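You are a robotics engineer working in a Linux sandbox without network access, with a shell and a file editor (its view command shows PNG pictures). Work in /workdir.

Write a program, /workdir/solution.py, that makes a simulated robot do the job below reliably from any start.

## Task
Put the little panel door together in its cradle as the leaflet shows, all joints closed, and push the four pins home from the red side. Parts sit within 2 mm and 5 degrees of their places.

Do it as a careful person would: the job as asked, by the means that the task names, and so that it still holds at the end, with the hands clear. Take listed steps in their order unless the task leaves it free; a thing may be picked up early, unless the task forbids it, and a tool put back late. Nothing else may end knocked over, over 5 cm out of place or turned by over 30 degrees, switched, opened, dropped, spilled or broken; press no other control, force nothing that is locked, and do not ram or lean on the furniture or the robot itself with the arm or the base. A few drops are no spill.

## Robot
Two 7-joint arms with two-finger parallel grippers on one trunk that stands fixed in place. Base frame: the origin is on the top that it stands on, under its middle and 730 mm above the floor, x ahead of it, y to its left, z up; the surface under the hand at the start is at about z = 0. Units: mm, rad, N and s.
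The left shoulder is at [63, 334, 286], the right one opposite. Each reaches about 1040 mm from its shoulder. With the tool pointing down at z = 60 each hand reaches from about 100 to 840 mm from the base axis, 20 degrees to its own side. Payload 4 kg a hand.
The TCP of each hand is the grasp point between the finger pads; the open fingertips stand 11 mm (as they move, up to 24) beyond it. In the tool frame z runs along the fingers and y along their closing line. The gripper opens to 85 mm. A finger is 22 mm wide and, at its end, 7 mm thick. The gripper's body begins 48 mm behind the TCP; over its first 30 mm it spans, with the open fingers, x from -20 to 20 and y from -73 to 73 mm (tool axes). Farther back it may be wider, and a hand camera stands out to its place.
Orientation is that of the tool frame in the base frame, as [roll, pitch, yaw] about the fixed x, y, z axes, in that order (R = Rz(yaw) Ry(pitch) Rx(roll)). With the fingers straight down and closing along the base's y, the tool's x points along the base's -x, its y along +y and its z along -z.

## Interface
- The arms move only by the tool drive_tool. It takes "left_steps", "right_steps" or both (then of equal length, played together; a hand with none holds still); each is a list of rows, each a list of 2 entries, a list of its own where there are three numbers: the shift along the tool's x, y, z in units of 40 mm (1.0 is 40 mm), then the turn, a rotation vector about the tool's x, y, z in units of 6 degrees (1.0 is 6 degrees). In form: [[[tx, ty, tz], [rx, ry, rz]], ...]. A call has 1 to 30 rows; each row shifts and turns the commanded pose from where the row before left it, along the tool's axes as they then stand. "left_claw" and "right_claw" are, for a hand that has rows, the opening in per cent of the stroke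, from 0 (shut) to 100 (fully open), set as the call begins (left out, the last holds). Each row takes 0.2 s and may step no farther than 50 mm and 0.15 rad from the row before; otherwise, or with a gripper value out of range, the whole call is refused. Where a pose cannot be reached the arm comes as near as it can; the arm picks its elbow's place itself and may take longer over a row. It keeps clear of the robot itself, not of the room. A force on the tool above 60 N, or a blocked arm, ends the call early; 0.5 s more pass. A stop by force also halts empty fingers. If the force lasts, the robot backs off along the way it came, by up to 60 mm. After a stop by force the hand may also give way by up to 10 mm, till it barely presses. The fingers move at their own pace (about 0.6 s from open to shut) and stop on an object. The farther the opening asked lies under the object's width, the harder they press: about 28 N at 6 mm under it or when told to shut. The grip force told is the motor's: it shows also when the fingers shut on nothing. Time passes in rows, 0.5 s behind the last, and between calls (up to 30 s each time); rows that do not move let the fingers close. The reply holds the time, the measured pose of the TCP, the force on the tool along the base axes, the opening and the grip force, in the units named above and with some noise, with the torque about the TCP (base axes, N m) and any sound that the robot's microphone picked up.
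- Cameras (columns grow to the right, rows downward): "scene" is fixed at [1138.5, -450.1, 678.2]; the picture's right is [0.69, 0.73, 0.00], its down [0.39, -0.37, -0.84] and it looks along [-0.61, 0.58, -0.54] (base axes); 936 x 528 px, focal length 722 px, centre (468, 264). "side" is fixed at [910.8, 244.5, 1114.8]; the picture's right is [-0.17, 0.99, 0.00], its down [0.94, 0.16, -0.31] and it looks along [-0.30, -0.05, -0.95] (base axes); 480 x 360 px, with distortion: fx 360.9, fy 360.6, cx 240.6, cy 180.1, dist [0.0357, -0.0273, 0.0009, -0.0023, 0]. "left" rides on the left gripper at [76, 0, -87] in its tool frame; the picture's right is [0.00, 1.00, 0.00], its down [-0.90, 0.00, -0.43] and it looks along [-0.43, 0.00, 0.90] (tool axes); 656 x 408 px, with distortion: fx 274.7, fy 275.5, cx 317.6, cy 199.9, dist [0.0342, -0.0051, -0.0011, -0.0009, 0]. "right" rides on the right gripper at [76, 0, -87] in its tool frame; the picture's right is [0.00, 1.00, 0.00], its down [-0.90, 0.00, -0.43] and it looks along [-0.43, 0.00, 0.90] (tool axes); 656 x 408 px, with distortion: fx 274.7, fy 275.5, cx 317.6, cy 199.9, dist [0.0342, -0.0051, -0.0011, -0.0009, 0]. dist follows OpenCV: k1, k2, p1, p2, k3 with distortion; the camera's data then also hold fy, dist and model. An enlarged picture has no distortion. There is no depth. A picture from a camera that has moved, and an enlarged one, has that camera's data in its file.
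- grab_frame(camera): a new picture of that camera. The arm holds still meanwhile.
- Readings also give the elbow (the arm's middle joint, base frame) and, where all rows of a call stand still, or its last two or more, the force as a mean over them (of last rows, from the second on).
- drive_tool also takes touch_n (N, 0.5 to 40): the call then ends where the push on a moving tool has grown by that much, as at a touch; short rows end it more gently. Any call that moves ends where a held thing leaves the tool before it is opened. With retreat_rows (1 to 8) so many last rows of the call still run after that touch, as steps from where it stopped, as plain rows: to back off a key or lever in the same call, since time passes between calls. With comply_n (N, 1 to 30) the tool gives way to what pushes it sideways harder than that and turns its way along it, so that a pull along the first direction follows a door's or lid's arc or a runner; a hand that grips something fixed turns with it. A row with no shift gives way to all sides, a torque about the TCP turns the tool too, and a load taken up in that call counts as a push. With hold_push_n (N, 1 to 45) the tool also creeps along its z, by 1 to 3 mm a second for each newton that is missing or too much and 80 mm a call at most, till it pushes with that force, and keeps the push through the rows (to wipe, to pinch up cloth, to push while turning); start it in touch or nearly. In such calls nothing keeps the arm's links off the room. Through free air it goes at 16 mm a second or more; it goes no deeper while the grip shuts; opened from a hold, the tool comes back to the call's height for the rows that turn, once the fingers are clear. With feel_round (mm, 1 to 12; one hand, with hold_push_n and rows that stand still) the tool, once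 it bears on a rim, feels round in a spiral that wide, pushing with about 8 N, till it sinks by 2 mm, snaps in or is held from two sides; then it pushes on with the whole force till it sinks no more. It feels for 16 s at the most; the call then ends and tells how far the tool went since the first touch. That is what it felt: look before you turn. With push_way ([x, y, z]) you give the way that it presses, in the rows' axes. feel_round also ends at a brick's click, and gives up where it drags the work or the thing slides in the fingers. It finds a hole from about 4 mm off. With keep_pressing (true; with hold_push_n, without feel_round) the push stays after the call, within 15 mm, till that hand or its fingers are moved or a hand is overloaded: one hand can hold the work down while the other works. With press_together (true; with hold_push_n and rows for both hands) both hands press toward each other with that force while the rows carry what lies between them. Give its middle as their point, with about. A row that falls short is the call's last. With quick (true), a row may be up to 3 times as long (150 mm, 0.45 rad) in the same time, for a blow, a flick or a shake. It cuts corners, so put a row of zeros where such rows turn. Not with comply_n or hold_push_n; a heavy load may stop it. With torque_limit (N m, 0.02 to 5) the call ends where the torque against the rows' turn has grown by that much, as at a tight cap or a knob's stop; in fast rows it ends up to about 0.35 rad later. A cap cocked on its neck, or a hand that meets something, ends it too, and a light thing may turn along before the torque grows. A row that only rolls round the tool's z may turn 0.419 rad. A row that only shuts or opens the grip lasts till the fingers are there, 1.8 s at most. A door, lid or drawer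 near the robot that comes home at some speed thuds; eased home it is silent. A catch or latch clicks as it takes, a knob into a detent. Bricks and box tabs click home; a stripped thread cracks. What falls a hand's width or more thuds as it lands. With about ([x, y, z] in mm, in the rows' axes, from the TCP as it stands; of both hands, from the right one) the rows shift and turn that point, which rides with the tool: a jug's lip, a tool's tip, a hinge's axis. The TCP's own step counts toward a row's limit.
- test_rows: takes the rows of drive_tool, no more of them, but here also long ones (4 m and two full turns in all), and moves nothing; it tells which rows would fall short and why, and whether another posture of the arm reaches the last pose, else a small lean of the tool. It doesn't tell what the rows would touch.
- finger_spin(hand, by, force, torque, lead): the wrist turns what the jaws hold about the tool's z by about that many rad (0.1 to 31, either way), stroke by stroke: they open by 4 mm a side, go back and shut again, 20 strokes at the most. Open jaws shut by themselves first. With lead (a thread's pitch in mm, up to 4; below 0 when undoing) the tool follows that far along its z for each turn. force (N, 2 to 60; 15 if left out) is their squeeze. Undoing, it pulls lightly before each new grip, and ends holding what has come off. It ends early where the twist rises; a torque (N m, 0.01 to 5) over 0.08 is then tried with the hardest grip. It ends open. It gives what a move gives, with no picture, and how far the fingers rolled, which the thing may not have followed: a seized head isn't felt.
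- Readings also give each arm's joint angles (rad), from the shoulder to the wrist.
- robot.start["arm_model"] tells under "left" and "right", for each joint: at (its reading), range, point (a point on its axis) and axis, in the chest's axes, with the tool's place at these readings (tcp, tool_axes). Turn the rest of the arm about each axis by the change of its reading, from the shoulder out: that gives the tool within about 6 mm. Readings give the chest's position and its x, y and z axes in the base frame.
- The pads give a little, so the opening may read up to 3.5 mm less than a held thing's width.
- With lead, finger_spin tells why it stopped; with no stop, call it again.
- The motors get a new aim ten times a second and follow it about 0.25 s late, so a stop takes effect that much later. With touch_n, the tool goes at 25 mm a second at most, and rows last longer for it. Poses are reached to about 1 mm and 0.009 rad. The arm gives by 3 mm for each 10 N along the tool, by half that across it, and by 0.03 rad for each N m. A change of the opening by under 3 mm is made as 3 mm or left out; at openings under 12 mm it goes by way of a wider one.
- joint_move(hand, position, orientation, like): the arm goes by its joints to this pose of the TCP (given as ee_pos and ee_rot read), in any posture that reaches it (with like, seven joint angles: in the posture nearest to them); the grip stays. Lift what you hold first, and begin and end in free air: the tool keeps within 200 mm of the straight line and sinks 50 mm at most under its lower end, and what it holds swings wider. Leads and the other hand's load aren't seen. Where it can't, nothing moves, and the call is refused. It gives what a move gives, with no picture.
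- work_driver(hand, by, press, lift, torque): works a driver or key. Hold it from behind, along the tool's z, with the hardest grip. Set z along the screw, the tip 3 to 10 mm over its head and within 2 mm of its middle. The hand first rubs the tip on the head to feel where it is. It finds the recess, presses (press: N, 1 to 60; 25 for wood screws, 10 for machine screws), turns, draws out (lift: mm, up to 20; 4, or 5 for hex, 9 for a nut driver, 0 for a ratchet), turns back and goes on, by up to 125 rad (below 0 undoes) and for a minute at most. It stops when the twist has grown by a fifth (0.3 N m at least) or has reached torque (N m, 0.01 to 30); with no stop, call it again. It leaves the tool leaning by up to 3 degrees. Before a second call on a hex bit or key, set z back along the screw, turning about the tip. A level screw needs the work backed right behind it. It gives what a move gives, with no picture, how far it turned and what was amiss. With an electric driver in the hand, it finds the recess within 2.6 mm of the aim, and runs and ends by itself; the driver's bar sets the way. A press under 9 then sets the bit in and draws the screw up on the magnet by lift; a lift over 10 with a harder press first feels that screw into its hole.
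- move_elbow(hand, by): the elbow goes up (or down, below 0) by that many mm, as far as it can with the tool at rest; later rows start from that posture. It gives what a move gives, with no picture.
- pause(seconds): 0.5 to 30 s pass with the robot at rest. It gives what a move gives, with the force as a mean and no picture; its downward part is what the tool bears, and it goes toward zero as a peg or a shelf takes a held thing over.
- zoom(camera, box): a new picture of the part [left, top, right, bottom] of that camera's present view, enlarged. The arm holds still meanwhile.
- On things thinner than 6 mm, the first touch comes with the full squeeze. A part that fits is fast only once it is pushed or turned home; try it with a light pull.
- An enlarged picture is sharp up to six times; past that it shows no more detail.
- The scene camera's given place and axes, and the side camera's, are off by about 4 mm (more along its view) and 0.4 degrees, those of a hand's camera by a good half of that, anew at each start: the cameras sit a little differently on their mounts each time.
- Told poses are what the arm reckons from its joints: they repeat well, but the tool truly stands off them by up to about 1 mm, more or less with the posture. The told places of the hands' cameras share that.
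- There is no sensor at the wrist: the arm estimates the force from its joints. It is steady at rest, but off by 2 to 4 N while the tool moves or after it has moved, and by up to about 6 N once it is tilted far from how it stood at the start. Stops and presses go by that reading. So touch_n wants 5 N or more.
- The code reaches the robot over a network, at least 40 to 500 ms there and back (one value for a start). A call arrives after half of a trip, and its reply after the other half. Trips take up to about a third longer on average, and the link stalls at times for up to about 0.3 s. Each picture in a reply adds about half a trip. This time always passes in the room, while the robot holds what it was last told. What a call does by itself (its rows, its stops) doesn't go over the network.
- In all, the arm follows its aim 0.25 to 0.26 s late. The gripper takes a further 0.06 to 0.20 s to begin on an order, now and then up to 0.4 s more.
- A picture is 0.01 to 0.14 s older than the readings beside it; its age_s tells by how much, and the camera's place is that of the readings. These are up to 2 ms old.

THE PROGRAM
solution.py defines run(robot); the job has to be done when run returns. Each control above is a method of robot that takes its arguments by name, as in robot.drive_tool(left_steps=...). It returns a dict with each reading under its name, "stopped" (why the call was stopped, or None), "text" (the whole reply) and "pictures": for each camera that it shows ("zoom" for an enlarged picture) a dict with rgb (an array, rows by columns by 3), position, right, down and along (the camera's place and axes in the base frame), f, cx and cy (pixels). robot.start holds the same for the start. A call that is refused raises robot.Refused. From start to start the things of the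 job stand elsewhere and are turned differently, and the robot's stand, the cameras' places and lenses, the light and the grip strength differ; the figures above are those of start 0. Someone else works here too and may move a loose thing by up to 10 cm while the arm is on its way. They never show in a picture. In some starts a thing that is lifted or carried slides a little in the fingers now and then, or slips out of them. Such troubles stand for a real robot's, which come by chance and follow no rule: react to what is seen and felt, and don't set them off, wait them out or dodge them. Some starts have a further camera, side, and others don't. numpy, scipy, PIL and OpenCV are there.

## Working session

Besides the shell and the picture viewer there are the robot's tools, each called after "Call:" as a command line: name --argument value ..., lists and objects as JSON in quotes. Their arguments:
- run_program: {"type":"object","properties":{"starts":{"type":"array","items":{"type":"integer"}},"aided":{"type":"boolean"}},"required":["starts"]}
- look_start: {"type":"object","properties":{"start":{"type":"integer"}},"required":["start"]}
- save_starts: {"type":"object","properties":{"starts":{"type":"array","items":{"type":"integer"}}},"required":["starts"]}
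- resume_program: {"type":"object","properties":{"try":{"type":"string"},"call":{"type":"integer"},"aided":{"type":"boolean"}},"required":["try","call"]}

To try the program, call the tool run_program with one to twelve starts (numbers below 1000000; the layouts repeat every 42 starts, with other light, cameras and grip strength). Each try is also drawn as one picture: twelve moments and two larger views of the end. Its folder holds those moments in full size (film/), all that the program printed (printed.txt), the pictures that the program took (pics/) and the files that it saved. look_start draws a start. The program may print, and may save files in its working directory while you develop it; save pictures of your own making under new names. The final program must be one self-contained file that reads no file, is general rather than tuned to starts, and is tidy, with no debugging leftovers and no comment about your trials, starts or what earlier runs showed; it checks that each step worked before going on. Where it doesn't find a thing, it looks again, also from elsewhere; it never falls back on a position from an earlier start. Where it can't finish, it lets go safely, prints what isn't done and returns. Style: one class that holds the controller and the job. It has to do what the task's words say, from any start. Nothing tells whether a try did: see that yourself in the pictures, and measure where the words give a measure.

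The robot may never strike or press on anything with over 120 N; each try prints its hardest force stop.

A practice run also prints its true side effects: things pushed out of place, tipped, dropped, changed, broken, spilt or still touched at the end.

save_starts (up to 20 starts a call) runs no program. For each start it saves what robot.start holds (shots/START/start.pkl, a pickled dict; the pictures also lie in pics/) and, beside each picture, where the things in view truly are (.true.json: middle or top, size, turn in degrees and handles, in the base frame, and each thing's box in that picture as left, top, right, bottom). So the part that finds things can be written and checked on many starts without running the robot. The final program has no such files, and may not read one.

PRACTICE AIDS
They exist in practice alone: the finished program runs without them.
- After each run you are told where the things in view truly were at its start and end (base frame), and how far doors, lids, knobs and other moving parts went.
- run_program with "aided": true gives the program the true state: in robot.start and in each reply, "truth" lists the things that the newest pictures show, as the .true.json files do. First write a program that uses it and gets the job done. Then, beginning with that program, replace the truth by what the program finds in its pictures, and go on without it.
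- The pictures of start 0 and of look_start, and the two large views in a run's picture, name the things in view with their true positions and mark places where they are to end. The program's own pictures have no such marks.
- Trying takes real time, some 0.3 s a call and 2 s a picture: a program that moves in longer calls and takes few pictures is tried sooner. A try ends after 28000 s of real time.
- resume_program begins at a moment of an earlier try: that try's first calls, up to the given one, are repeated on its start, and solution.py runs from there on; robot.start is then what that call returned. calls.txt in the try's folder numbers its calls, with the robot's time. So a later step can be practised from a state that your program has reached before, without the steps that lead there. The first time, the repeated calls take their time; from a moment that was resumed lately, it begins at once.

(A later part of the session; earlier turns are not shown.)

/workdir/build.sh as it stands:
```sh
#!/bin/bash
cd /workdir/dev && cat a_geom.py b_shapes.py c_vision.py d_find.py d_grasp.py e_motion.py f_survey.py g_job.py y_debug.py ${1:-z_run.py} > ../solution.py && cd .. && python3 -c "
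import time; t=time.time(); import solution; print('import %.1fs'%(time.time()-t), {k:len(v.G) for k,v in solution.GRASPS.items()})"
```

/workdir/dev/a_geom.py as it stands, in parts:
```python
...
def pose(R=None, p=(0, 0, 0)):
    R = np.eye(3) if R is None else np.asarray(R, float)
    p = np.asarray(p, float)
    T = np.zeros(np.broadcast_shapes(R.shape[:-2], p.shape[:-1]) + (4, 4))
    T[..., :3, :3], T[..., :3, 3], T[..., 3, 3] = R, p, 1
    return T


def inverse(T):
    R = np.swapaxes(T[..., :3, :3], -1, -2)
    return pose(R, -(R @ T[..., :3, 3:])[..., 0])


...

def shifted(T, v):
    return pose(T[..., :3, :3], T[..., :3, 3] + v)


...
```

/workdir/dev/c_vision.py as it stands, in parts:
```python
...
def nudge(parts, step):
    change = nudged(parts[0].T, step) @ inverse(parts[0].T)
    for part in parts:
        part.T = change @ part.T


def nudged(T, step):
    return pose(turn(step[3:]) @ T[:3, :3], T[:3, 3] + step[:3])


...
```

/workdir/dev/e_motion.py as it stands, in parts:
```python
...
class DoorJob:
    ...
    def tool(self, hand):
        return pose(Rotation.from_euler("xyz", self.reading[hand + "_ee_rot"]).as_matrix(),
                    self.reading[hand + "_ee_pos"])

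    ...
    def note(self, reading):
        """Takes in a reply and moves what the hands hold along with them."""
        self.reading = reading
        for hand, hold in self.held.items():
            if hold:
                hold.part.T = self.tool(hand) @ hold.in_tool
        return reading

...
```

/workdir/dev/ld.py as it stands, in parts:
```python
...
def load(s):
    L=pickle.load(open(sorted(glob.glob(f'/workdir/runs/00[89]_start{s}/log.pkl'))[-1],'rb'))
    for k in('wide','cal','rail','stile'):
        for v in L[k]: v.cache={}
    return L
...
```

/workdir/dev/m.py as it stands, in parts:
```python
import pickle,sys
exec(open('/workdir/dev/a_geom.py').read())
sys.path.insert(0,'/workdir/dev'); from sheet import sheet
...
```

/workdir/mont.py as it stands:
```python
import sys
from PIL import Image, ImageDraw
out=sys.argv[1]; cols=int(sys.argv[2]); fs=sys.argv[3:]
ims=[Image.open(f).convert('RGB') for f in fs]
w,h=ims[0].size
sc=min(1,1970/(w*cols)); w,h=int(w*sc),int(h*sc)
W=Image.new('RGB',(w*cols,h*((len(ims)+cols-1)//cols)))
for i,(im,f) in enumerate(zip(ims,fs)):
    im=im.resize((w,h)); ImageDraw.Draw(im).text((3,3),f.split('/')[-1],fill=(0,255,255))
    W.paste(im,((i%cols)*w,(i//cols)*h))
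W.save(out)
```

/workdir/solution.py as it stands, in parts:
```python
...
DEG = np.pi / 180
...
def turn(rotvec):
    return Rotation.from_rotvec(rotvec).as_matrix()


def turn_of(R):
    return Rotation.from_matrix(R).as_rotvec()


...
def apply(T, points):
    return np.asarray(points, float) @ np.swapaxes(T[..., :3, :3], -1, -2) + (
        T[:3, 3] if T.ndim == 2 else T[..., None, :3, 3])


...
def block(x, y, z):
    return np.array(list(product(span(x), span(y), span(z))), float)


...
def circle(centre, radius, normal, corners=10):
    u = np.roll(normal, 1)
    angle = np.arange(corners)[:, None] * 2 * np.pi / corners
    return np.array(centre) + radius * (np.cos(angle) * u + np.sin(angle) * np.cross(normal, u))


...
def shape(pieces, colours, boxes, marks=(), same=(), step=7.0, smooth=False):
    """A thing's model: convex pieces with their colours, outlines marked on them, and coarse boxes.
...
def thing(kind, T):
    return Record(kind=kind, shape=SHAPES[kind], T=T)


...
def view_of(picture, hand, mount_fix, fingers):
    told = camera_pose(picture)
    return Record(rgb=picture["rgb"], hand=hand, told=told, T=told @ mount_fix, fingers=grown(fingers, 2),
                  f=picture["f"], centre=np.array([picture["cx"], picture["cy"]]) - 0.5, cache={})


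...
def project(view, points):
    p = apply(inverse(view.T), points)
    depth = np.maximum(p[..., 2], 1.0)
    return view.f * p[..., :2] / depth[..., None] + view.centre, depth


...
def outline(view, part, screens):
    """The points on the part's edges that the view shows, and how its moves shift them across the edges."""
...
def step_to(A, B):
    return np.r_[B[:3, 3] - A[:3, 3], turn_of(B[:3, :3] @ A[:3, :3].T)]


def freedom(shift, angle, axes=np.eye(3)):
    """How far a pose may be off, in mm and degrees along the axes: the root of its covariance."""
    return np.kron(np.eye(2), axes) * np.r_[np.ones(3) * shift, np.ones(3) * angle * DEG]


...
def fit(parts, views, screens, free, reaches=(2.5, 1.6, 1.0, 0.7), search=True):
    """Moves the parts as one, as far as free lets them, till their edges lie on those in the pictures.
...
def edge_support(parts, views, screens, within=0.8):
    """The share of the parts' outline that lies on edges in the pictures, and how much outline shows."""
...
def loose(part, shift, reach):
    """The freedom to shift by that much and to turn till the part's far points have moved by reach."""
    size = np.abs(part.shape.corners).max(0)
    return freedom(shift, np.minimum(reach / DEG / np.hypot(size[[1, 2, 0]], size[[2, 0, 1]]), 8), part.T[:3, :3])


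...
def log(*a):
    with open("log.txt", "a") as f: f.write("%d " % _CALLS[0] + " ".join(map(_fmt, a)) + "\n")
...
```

```bash
cd /workdir; d=$(ls -d runs/*_start3 | tail -1); cut -c1-210 $d/log.txt | awk '!/^[0-9]+   in/ || n++%2==0'
```

```text
9 cradle left 0.79 15.53
9 leaflet left 0.63 6.99
9 rail board left 0.71 12.21
14 stile board right 0.80 8.95
20 calibrated right (0.82 0.53) [-0.2 -1.1 0.5]
37 calibrated left (0.83 0.54) [-0.7 0.8 0.6]
49 panel 0.63
49 panel 0.62
51 rail end rail [368.2 527.8 13.4] 0.20 ((0 0.73 1.00) (0 0.82 1.00) (2 0.10 0.50))
54 rail end rail [368.0 527.9 13.6] 1.12 ((0 0.73 1.00) (0 0.82 1.00) (0 1.11 0.80) (0 1.68 0.80) (1 0.61 1.00) (2 0.10 0.50))
56 rail end rail [368.0 528.5 13.5] 1.03 ((0 0.66 1.00) (0 0.73 1.00) (0 0.81 1.00) (0 1.01 0.90) (0 1.07 1.00) (0 1.77 0.80) (1 0.55 1.00) (2 0.12 0.50))
59 rail centre rail [368.0 528.5 13.0] 0.00 ()
```

```bash
cd /workdir && python3 - <<'EOF'
s=open('dev/c_vision.py').read()
s=s.replace("    change = nudged(parts[0].T, step) @ inverse(parts[0].T)\n","    middle = pose(p=parts[0].T[:3, 3])\n    change = nudged(middle, step) @ inverse(middle)\n")
open('dev/c_vision.py','w').write(s)
s=open('dev/a_geom.py').read()
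s=s.replace('''def shifted(''','''def trued(T):
    """T with the rounding errors of its rotation taken out."""
    return pose(Rotation.from_matrix(T[:3, :3]).as_matrix(), T[:3, 3])


def shifted(''')
open('dev/a_geom.py','w').write(s)
s=open('dev/e_motion.py').read()
s=s.replace("hold.part.T = self.tool(hand) @ hold.in_tool","hold.part.T = trued(self.tool(hand) @ hold.in_tool)")
open('dev/e_motion.py','w').write(s)
EOF
./build.sh; wc -l solution.py
cat > dev/lg.sh <<'EOF'
#!/bin/bash
d=$(ls -d /workdir/runs/*_start$1 | tail -1); echo $d; cut -c1-${3:-220} $d/log.txt | grep -Ev "${2:-^XXX}"
EOF
chmod +x dev/lg.sh
```

```text
import 2.0s {'stile': 534, 'end rail': 1042, 'centre rail': 521, 'panel': 104, 'pin': 712}
1650 solution.py
```

Call:
run_program --starts '[3]' --aided true

```text
start 3: the program crashed; ended at 314 s after 189 calls; force stops 0; side effects: none; picture: runs/011_start3/film.png
truly, at the start (base frame, mm): door cradle middle [510.0, 180.0, 32.0], turned 90.0 degrees; oak stile middle [536.0, -76.0, 27.0], turned -178.0 degrees; oak stile middle [539.0, -146.0, 27.0], turned -178.0 degrees; drawbore pin middle [545.0, -105.0, 16.0], turned -76.0 degrees; drawbore pin middle [613.0, -189.0, 17.0], turned 76.0 degrees; drawbore pin middle [652.0, -178.0, 16.0], turned -9.0 degrees; drawbore pin middle [466.0, -260.0, 17.0], turned 93.0 degrees; oak end rail middle [402.0, 383.0, 18.0], turned 167.0 degrees; oak centre rail middle [486.0, 605.0, 18.0], turned 29.0 degrees; oak end rail middle [369.0, 528.0, 14.0], turned -5.0 degrees; raised walnut panel middle [648.0, 441.0, 78.0], turned 91.0 degrees; raised walnut panel middle [551.0, 519.0, 78.0], turned 91.0 degrees; door leaflet middle [261.0, 194.0, 133.0], turned 91.0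 degrees; rail and panel board middle [547.0, 479.0, 25.0], turned 91.0 degrees; stile and pin board middle [539.0, -161.0, 18.0], turned 92.0 degrees
truly, at the end (base frame, mm): door cradle middle [510.0, 180.0, 32.0], turned 90.0 degrees; oak stile middle [510.0, 181.0, 57.0], turned -90.0 degrees; oak stile middle [539.0, -146.0, 27.0], turned -178.0 degrees; drawbore pin middle [545.0, -105.0, 16.0], turned -76.0 degrees; drawbore pin middle [613.0, -189.0, 17.0], turned 76.0 degrees; drawbore pin middle [652.0, -178.0, 16.0], turned -9.0 degrees; drawbore pin middle [466.0, -260.0, 17.0], turned 93.0 degrees; oak end rail middle [510.0, 298.0, 134.0], turned -90.0 degrees; oak centre rail middle [510.0, 180.0, 134.0], turned -89.0 degrees; oak end rail middle [369.0, 528.0, 14.0], turned -5.0 degrees; raised walnut panel middle [648.0, 441.0, 78.0], turned 91.0 degrees; raised walnut panel middle [551.0, 519.0, 78.0], turned 91.0 degrees; door leaflet middle [261.0, 194.0, 133.0], turned 91.0 degrees; rail and panel board middle [547.0, 479.0, 25.0], turned 91.0 degrees
Traceback (most recent call last):
  File "solution.py", line 1650, in run
    for step in job.steps[:4]: job.fill(step)
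                               ~~~~~~~~^^^^^^
  File "solution.py", line 1583, in fill
    raise Stuck("no way for " + places[0].name)
<run_path>.Stuck: no way for first end rail
```

```bash
cd /workdir; dev/lg.sh 3 | awk '!/^[0-9]+   in/ || n++%2==0'
```

```text
/workdir/runs/011_start3
9 cradle left 0.79 15.46
9 leaflet left 0.64 7.47
9 rail board left 0.71 12.44
14 stile board right 0.80 9.13
20 calibrated right (0.82 0.52) [-0.1 -1.1 0.7]
37 calibrated left (0.81 0.53) [-0.4 1.5 -0.0]
49 panel 0.63
49 panel 0.62
51 rail end rail [367.8 528.4 14.1] 0.17 ((0 0.73 1.00) (0 0.80 1.00) (2 0.11 0.50))
54 rail end rail [368.0 528.6 13.8] 1.15 ((0 0.74 1.00) (0 0.79 1.00) (0 0.96 0.90) (0 1.43 0.70) (1 0.61 1.00) (2 0.10 0.50))
57 rail end rail [368.2 529.0 13.8] 1.21 ((0 0.72 1.00) (0 0.75 1.00) (0 0.94 0.90) (0 1.03 1.00) (0 1.06 1.00) (0 1.34 0.70) (1 0.63 1.00) (2 0.09 0.50))
59 rail end rail [402.2 384.8 18.8] 0.50 ((0 0.64 1.00) (0 1.58 1.00) (1 0.40 0.50))
61 rail end rail [402.3 384.9 18.7] 1.34 ((0 0.64 1.00) (0 0.96 1.00) (0 1.18 1.00) (0 1.57 1.00) (1 0.40 0.50) (2 0.07 1.00))
63 rail centre rail [485.1 606.5 17.6] 0.92 ((0 0.03 1.00) (0 0.03 1.00) (1 0.37 1.00))
66 rail centre rail [485.1 606.4 17.8] 2.19 ((0 0.03 1.00) (0 0.04 1.00) (0 0.04 1.00) (1 0.38 1.00) (2 0.68 1.00))
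66 CHECKPOINT survey 150.60
66 PLAN bottom stile left 4.60 (1.80 0.00 2.80 12.00 2.00) [-0.0 -0.0 -1.0] [-0.0 0.0 -1.0] 150.60
70 hover stile [0.4 1.4 2.6][0.2 0.4 -0.0] 0.95 221.10
75 at grasp True [-0.4 0.1 -0.1][0.0 -0.3 0.0] [0.8 0.7 0.1] 41
76 closed 18.00 25.70 [0.8 0.5 0.1]
77 lifted 18.00 [0.6 1.3 -1.9]
82 sight [0.0 0.6 -1.0][-0.2 -0.1 -0.1] (0.87 191.04) [0.2 0.4 -0.4][0.0 -0.0 -0.1] (0.74 160.55)
86 sight [-0.1 0.1 -0.1][-0.0 -0.1 -0.0] (0.88 190.89) [-0.2 -0.3 0.3][0.0 0.0 0.0] (0.77 164.01)
90   in [0.3 -1.0 24.0] [-0.8 0.6 0.4] 
92   in [0.5 -0.2 18.2] [-2.5 0.7 0.5] 
94   in [0.4 -0.1 12.0] [-3.0 0.7 -0.4] 
96   in [-0.8 -0.5 7.5] [-4.6 2.2 2.1] 
98   in [-0.9 -0.5 6.5] [-3.4 6.1 13.1] 
103 CHECKPOINT bottom stile 199.30
103 PLAN centre rail left 4.24 (0.29 3.53 0.42 2.16 12.00) [0.4 -0.8 -0.4] [0.5 0.0 -0.9] 199.30
107 hover centre rail [-0.1 0.3 -0.2][0.6 -1.0 0.2] 0.89 122.05
112 at grasp True [0.2 0.2 0.5][-0.1 -0.4 -0.2] [2.4 2.8 -0.3] 45
113 closed 36.00 25.80 [1.0 2.6 2.4]
114 lifted 36.00 [2.1 2.0 -0.3]
121 sight [3.3 0.6 -1.4][-0.0 0.6 -0.1] (0.78 74.50) [-0.1 -0.7 -0.1][-0.0 -0.0 -0.0] (0.76 519.43)
125 sight [0.1 0.3 -0.0][-0.1 0.2 0.0] (0.78 74.60) [0.0 0.3 0.1][0.0 -0.0 -0.0] (0.74 485.19)
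129   in [0.2 -0.2 24.1] [-0.3 -0.3 0.9] 
131   in [-0.2 -0.0 18.0] [-0.5 0.2 0.7] 
133   in [-0.1 0.4 11.9] [0.0 -1.4 0.9] 
135   in [0.7 0.3 5.6] [-0.6 -1.3 0.3] 
137   in [-0.3 0.1 -0.5] [0.9 -0.9 1.7] 
139   in [-0.5 -0.4 -0.8] [1.6 0.0 14.1] 
144 CHECKPOINT centre rail 253.20
144 PLAN second end rail right 4.19 (2.42 1.73 0.04 3.14 12.00) [0.2 0.7 -0.7] [0.7 -0.0 -0.7] 253.20
150 hover end rail [-0.7 -1.3 -0.4][0.1 0.0 0.1] 0.89 116.77
155 at grasp True [-1.1 -0.6 -0.6][-0.0 -0.1 0.1] [0.5 -0.7 0.5] 45
156 closed 36.00 29.30 [0.3 -1.3 0.7]
157 lifted 36.00 [0.8 -1.5 1.0]
164 sight [-1.7 0.6 -0.7][-0.3 -0.1 0.2] (0.73 107.33) [-1.5 -1.1 -0.5][-0.0 -0.2 0.1] (0.79 423.42)
168 sight [0.1 0.1 -0.3][0.1 0.1 0.1] (0.74 107.60) [0.1 0.1 -0.2][-0.0 -0.0 0.1] (0.79 420.57)
172   in [0.3 -0.0 24.2] [-0.8 -0.2 -0.1] 
174   in [0.1 -0.0 17.7] [0.1 -0.6 -0.7] 
176   in [-0.2 -0.1 11.5] [0.4 -0.5 -0.0] 
178   in [0.0 -0.2 5.2] [0.1 -1.0 0.2] 
180   in [0.3 -0.1 -0.6] [-1.1 -1.6 0.4] 
182   in [0.7 0.0 -0.9] [-2.4 -0.3 7.4] 
184   in [1.0 -0.6 -1.0] [-3.5 0.3 13.3] 
189 CHECKPOINT second end rail 314.10
```

```bash
cd /workdir/runs/011_start3; ls; python3 /workdir/mont.py /workdir/pics/a.png 3 o_086* o_125* o_168* s_*.jpg
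```

```text
calls.txt
ck_103.pkl
ck_144.pkl
ck_189.pkl
ck_66.pkl
film
film.png
hover_070.pkl
hover_107.pkl
hover_150.pkl
inspect_057.pkl
inspect_061.pkl
inspect_066.pkl
log.txt
o_082_sight.jpg
o_086_sight.jpg
o_121_sight.jpg
o_125_sight.jpg
o_164_sight.jpg
o_168_sight.jpg
pics
printed.txt
rails_049.pkl
s_099_bottom_stile.jpg
s_140_centre_rail.jpg
s_185_second_end_rail.jpg
sight_082.pkl
sight_086.pkl
sight_121.pkl
sight_125.pkl
sight_164.pkl
sight_168.pkl
solution.py
```

View /workdir/pics/a.png

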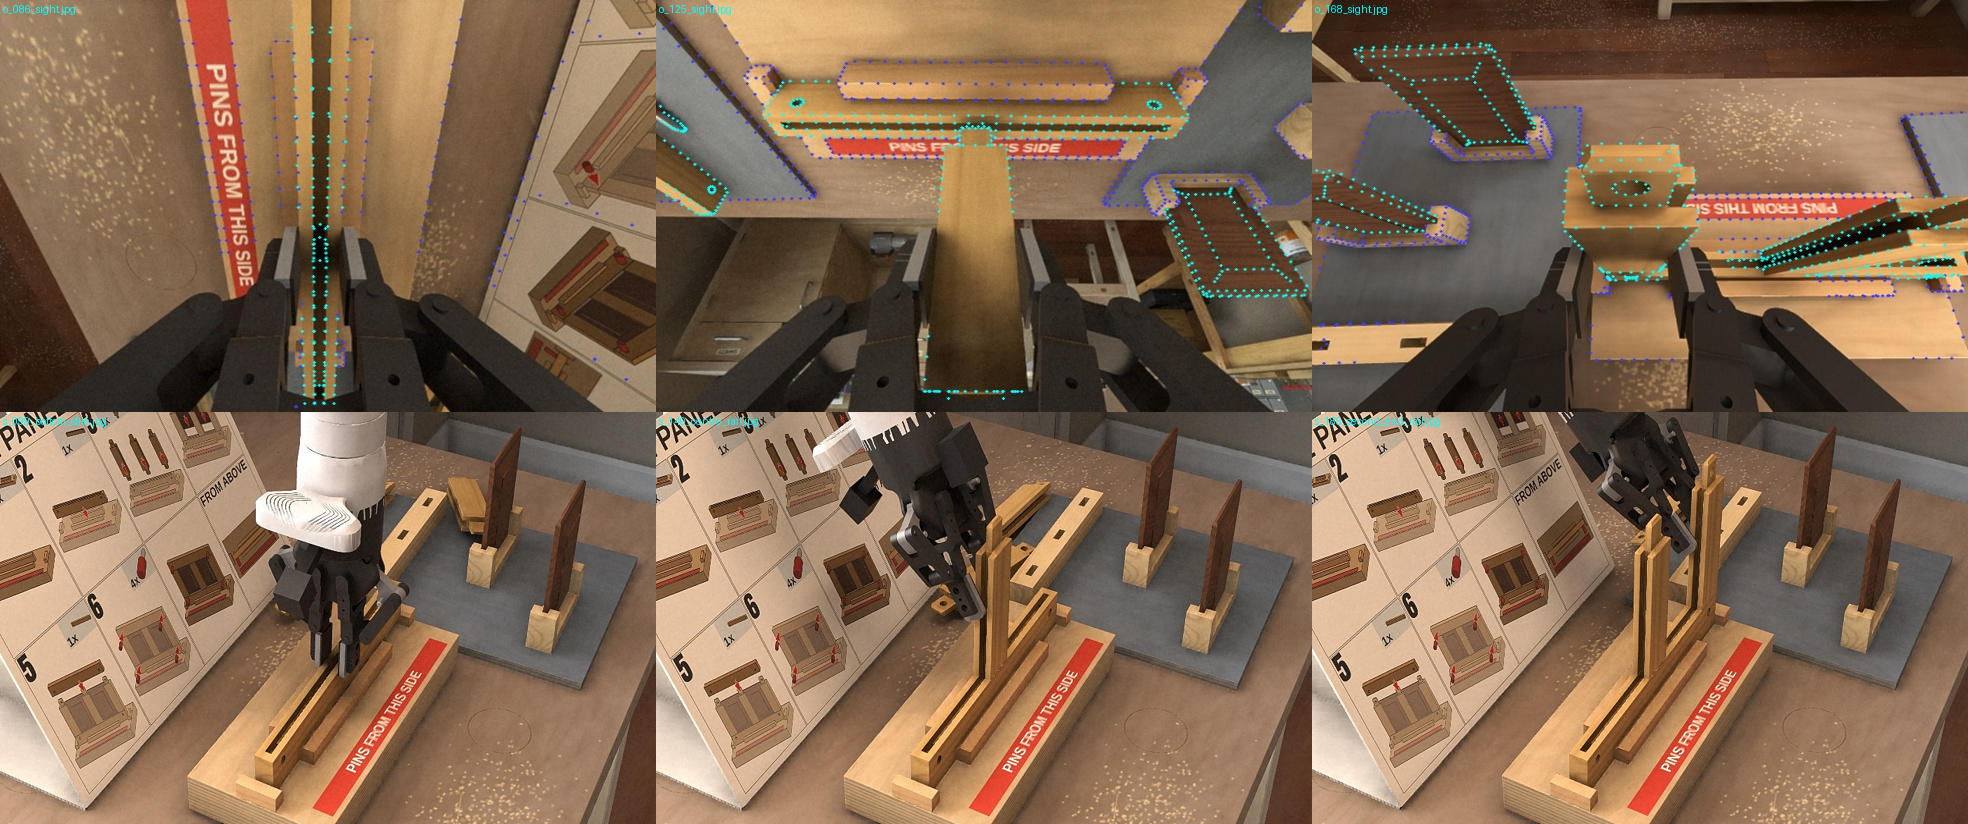

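```bash
cd /workdir/runs/011_start3; cat > /workdir/dev/v7.py <<'EOF'
import sys,pickle,json,glob; sys.path.insert(0,'/workdir')
from solution import *
from PIL import Image
np.set_printoptions(precision=2,suppress=True)
v,kind,T,door,tool=pickle.load(open('sight_086.pkl','rb'))
print(inverse(tool)@T, inverse(door[0][1])@tool)
a=Image.open('s_099_bottom_stile.jpg'); b=Image.open('s_140_centre_rail.jpg'); print(a.size)
W=Image.new('RGB',(1800,900)); s=a.size[0]/656
box_=tuple(int(x*s) for x in(210,170,420,380))
W.paste(a.crop(box_).resize((900,900),Image.LANCZOS),(0,0)); W.paste(b.crop(box_).resize((900,900),Image.LANCZOS),(900,0)); W.save('/workdir/pics/a.png')
EOF
python3 /workdir/dev/v7.py; sed -n 96,103p calls.txt
```

```text
[[-1.   -0.   -0.   -0.64]
 [-0.    1.    0.   -0.05]
 [ 0.    0.   -1.   32.96]
 [ 0.    0.    0.    1.  ]] [[ -1.     0.     0.01  -1.13]
 [  0.     1.     0.     0.07]
 [ -0.01   0.    -1.   117.97]
 [  0.     0.     0.     1.  ]]
(936, 528)
96 191.3 s drive_tool
97 192.5 s drive_tool
98 193.5 s drive_tool
99 194.4 s drive_tool
100 194.5 s zoom
101 195.4 s drive_tool
102 197.2 s drive_tool
103 199.3 s drive_tool
```

View /workdir/pics/a.png

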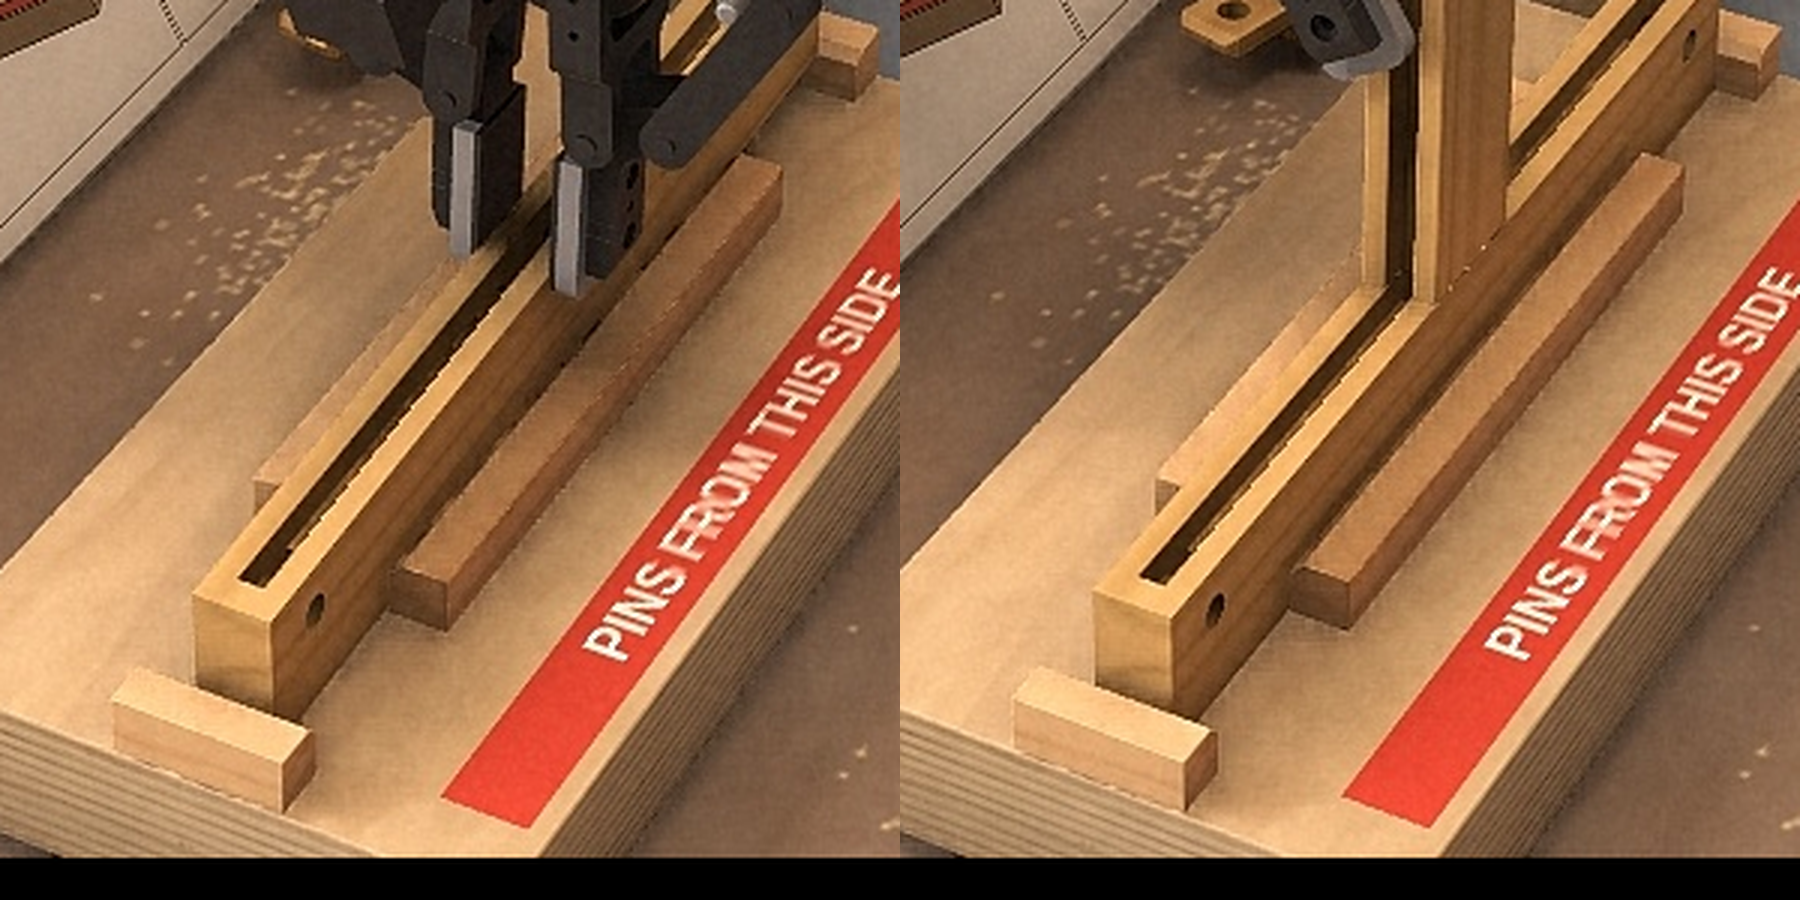

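```bash
cd /workdir/runs/011_start3; cat > /workdir/dev/v7.py <<'EOF'
import sys,pickle,json,glob; sys.path.insert(0,'/workdir')
from solution import *
import solution
np.set_printoptions(precision=2,suppress=True)
NO=np.zeros((0,4,4))
for f in('sight_082.pkl','sight_086.pkl'):
  v,kind,T,door,tool=pickle.load(open(f,'rb'))
  for dz in(0,-4,-8):
    p=thing(kind,shifted(T,dz*Z)); C=fit([p],[v],NO,freedom((1.5,.4,6),(.4,3,.4),tool[:3,:3]))
    print(f,dz,(inverse(tool)@p.T)[:3,3],turn_of((inverse(tool)@p.T)[:3,:3]@turn(np.pi*Y))/DEG,np.sqrt(C.diagonal())/[1,1,1,DEG,DEG,DEG],edge_support([p],[v],NO,.3))
vs,kind,T,sc=pickle.load(open('hover_070.pkl','rb'))
for s in(.5,2,5):
    p=thing(kind,T); C=fit([p],vs,sc,loose(p,s,1.5)); print(step_to(T,p.T)/[1,1,1,DEG,DEG,DEG],p.T[:3,3],np.sqrt(C.diagonal())/[1,1,1,DEG,DEG,DEG],edge_support([p],vs,sc,.3))
p=thing(kind,T); l=outline(vs[0],p,sc); im=cv2.resize(vs[0].rgb,None,fx=3,fy=3,interpolation=cv2.INTER_CUBIC)
for u in l.uv: cv2.circle(im,tuple(np.round((u*3+1)*8).astype(int)),10,(0,255,255),-1,cv2.LINE_AA,3)
v,kind,T,door,tool=pickle.load(open('sight_086.pkl','rb')); p=thing(kind,T); l=outline(v,p,NO); im2=cv2.resize(v.rgb,None,fx=3,fy=3,interpolation=cv2.INTER_CUBIC)
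for u in l.uv: cv2.circle(im2,tuple(np.round((u*3+1)*8).astype(int)),10,(0,255,255),-1,cv2.LINE_AA,3)
cv2.imwrite('/workdir/pics/a.png',np.hstack([im[:,700:1250],im2[:,700:1250]])[...,::-1])
EOF
python3 /workdir/dev/v7.py
```

```text
sight_082.pkl 0 [-0.83 -0.05 33.25] [0.1  0.17 0.08] [0.09 0.61 0.74 0.37 0.31 0.04] (0.8184939069031636, 191.00753194316448)
sight_082.pkl -4 [-0.87 -0.05 33.32] [0.11 0.16 0.08] [0.09 0.61 0.74 0.37 0.31 0.04] (0.8189109555975729, 190.99650862070496)
sight_082.pkl -8 [-0.92 -0.05 33.4 ] [0.11 0.15 0.08] [0.09 0.61 0.74 0.37 0.31 0.04] (0.8194555165522344, 190.97844559438516)
sight_086.pkl 0 [-0.8   0.03 33.15] [0.19 0.24 0.11] [0.09 0.61 0.72 0.36 0.31 0.04] (0.8299684868573267, 190.88620255171588)
sight_086.pkl -4 [-0.85  0.03 33.21] [0.19 0.23 0.11] [0.09 0.61 0.72 0.36 0.31 0.04] (0.8304555446114846, 190.86671860103442)
sight_086.pkl -8 [-0.87  0.02 33.27] [0.2  0.21 0.11] [0.09 0.62 0.72 0.37 0.31 0.04] (0.8302253839651735, 190.87775834372061)
[ 0.49  1.31  0.55 -0.12 -0.33 -0.05] [535.62 -74.25  27.48] [0.4  0.15 0.45 0.55 0.37 0.05] (0.8835976482205906, 221.3205378605679)
[ 0.42  1.42  2.63  0.21  0.42 -0.05] [535.55 -74.14  29.56] [0.74 0.15 1.13 0.53 0.41 0.05] (0.9129841298689085, 221.0999429043048)
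[-3.23  1.22  5.49  0.05  0.12 -0.05] [531.9  -74.34  32.42] [1.19 0.18 1.39 0.62 0.45 0.05] (0.9196604066851394, 219.37330624558547)
```

View /workdir/pics/a.png

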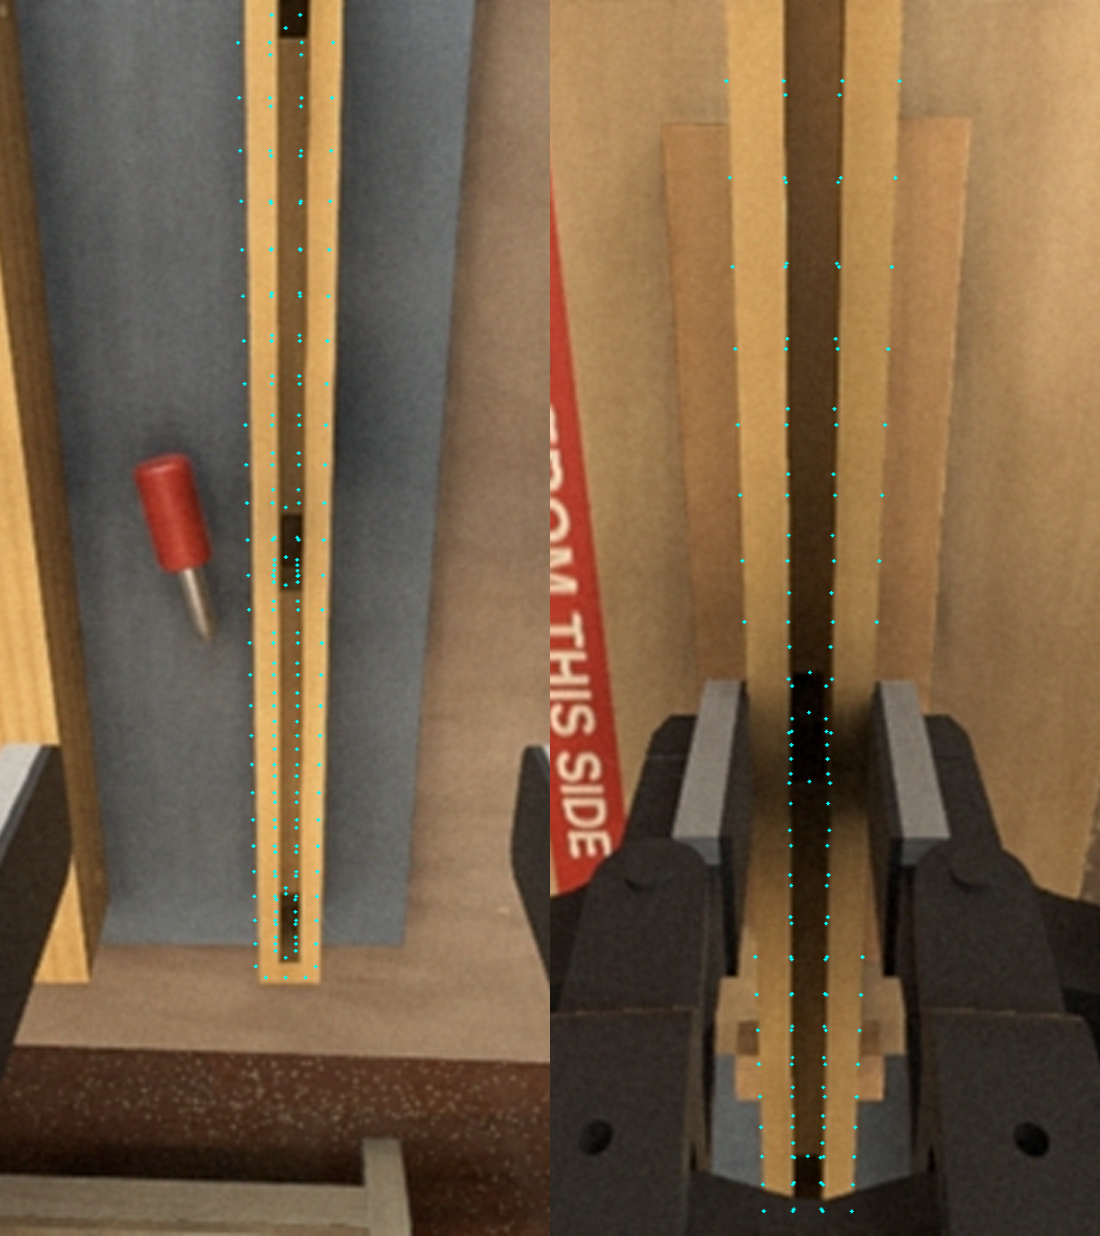

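```bash
cd /workdir/runs/011_start3; ls pics | tail -22 | tr '\n' ' '; cat > /workdir/dev/v7.py <<'EOF'
import sys,pickle,json,glob; sys.path.insert(0,'/workdir')
from solution import *
np.set_printoptions(precision=2,suppress=True)
NO=np.zeros((0,4,4))
v,kind,T,door,tool=pickle.load(open('sight_086.pkl','rb'))
for f in sorted(glob.glob('pics/*.json')):
    d=json.load(open(f)); im=cv2.imread(f[:-5]+'.png')
    if im is not None and im.shape[1]==936 and 'zoom' in f: break
print(f,d); d['rgb']=im[...,::-1].copy(); s=view_of(d,None,pose(),NO)
c=thing('cradle',door[0][1]); st=thing('stile',c.T@pose(p=(0,0,58))); T0=c.T
fit([c,st],[s],NO,freedom(6,.5)); fit([c,st],[s],NO,freedom(2,.5)); s.T=T0@inverse(c.T)@s.T; st.T=T0@inverse(c.T)@st.T; c.T=T0
tl=shifted(tool,T0[:3,:3]@np.array([-.9,-.5,6.5-27]))
im=cv2.resize(s.rgb,None,fx=3,fy=3,interpolation=cv2.INTER_CUBIC)
def dot(u,col): cv2.circle(im,tuple(np.round((u*3+1)*8).astype(int)),14,col,-1,cv2.LINE_AA,3)
for u in outline(s,st,NO).uv: dot(u,(0,255,255))
for sg in(1,-1):
    for u in project(s,apply(tl,block(11,(sg*9,sg*16),(24-38,24))))[0]: dot(u,(255,0,0))
cv2.imwrite('/workdir/pics/a.png',im[600:1300,1100:1800,::-1])
EOF
python3 /workdir/dev/v7.py
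```

```text
103_zoom.json 103_zoom.png 108_zoom.json 108_zoom.png 123_zoom.json 123_zoom.png 131_zoom.json 131_zoom.png 147_zoom.json 147_zoom.png 151_zoom.json 151_zoom.png 168_zoom.json 168_zoom.png 178_zoom.json 178_zoom.png 194_zoom.json 194_zoom.png 198_zoom.json 198_zoom.png 217_zoom.json 217_zoom.png pics/123_zoom.json {'position': [875.3, -564.6, 690.3], 'right': [0.8725, 0.4886, 0.0], 'down': [0.2871, -0.5127, -0.8091], 'along': [-0.3953, 0.706, -0.5876], 'f': 1554.3, 'cx': 396.5, 'cy': 316.8, 'age_s': 0.105}
```

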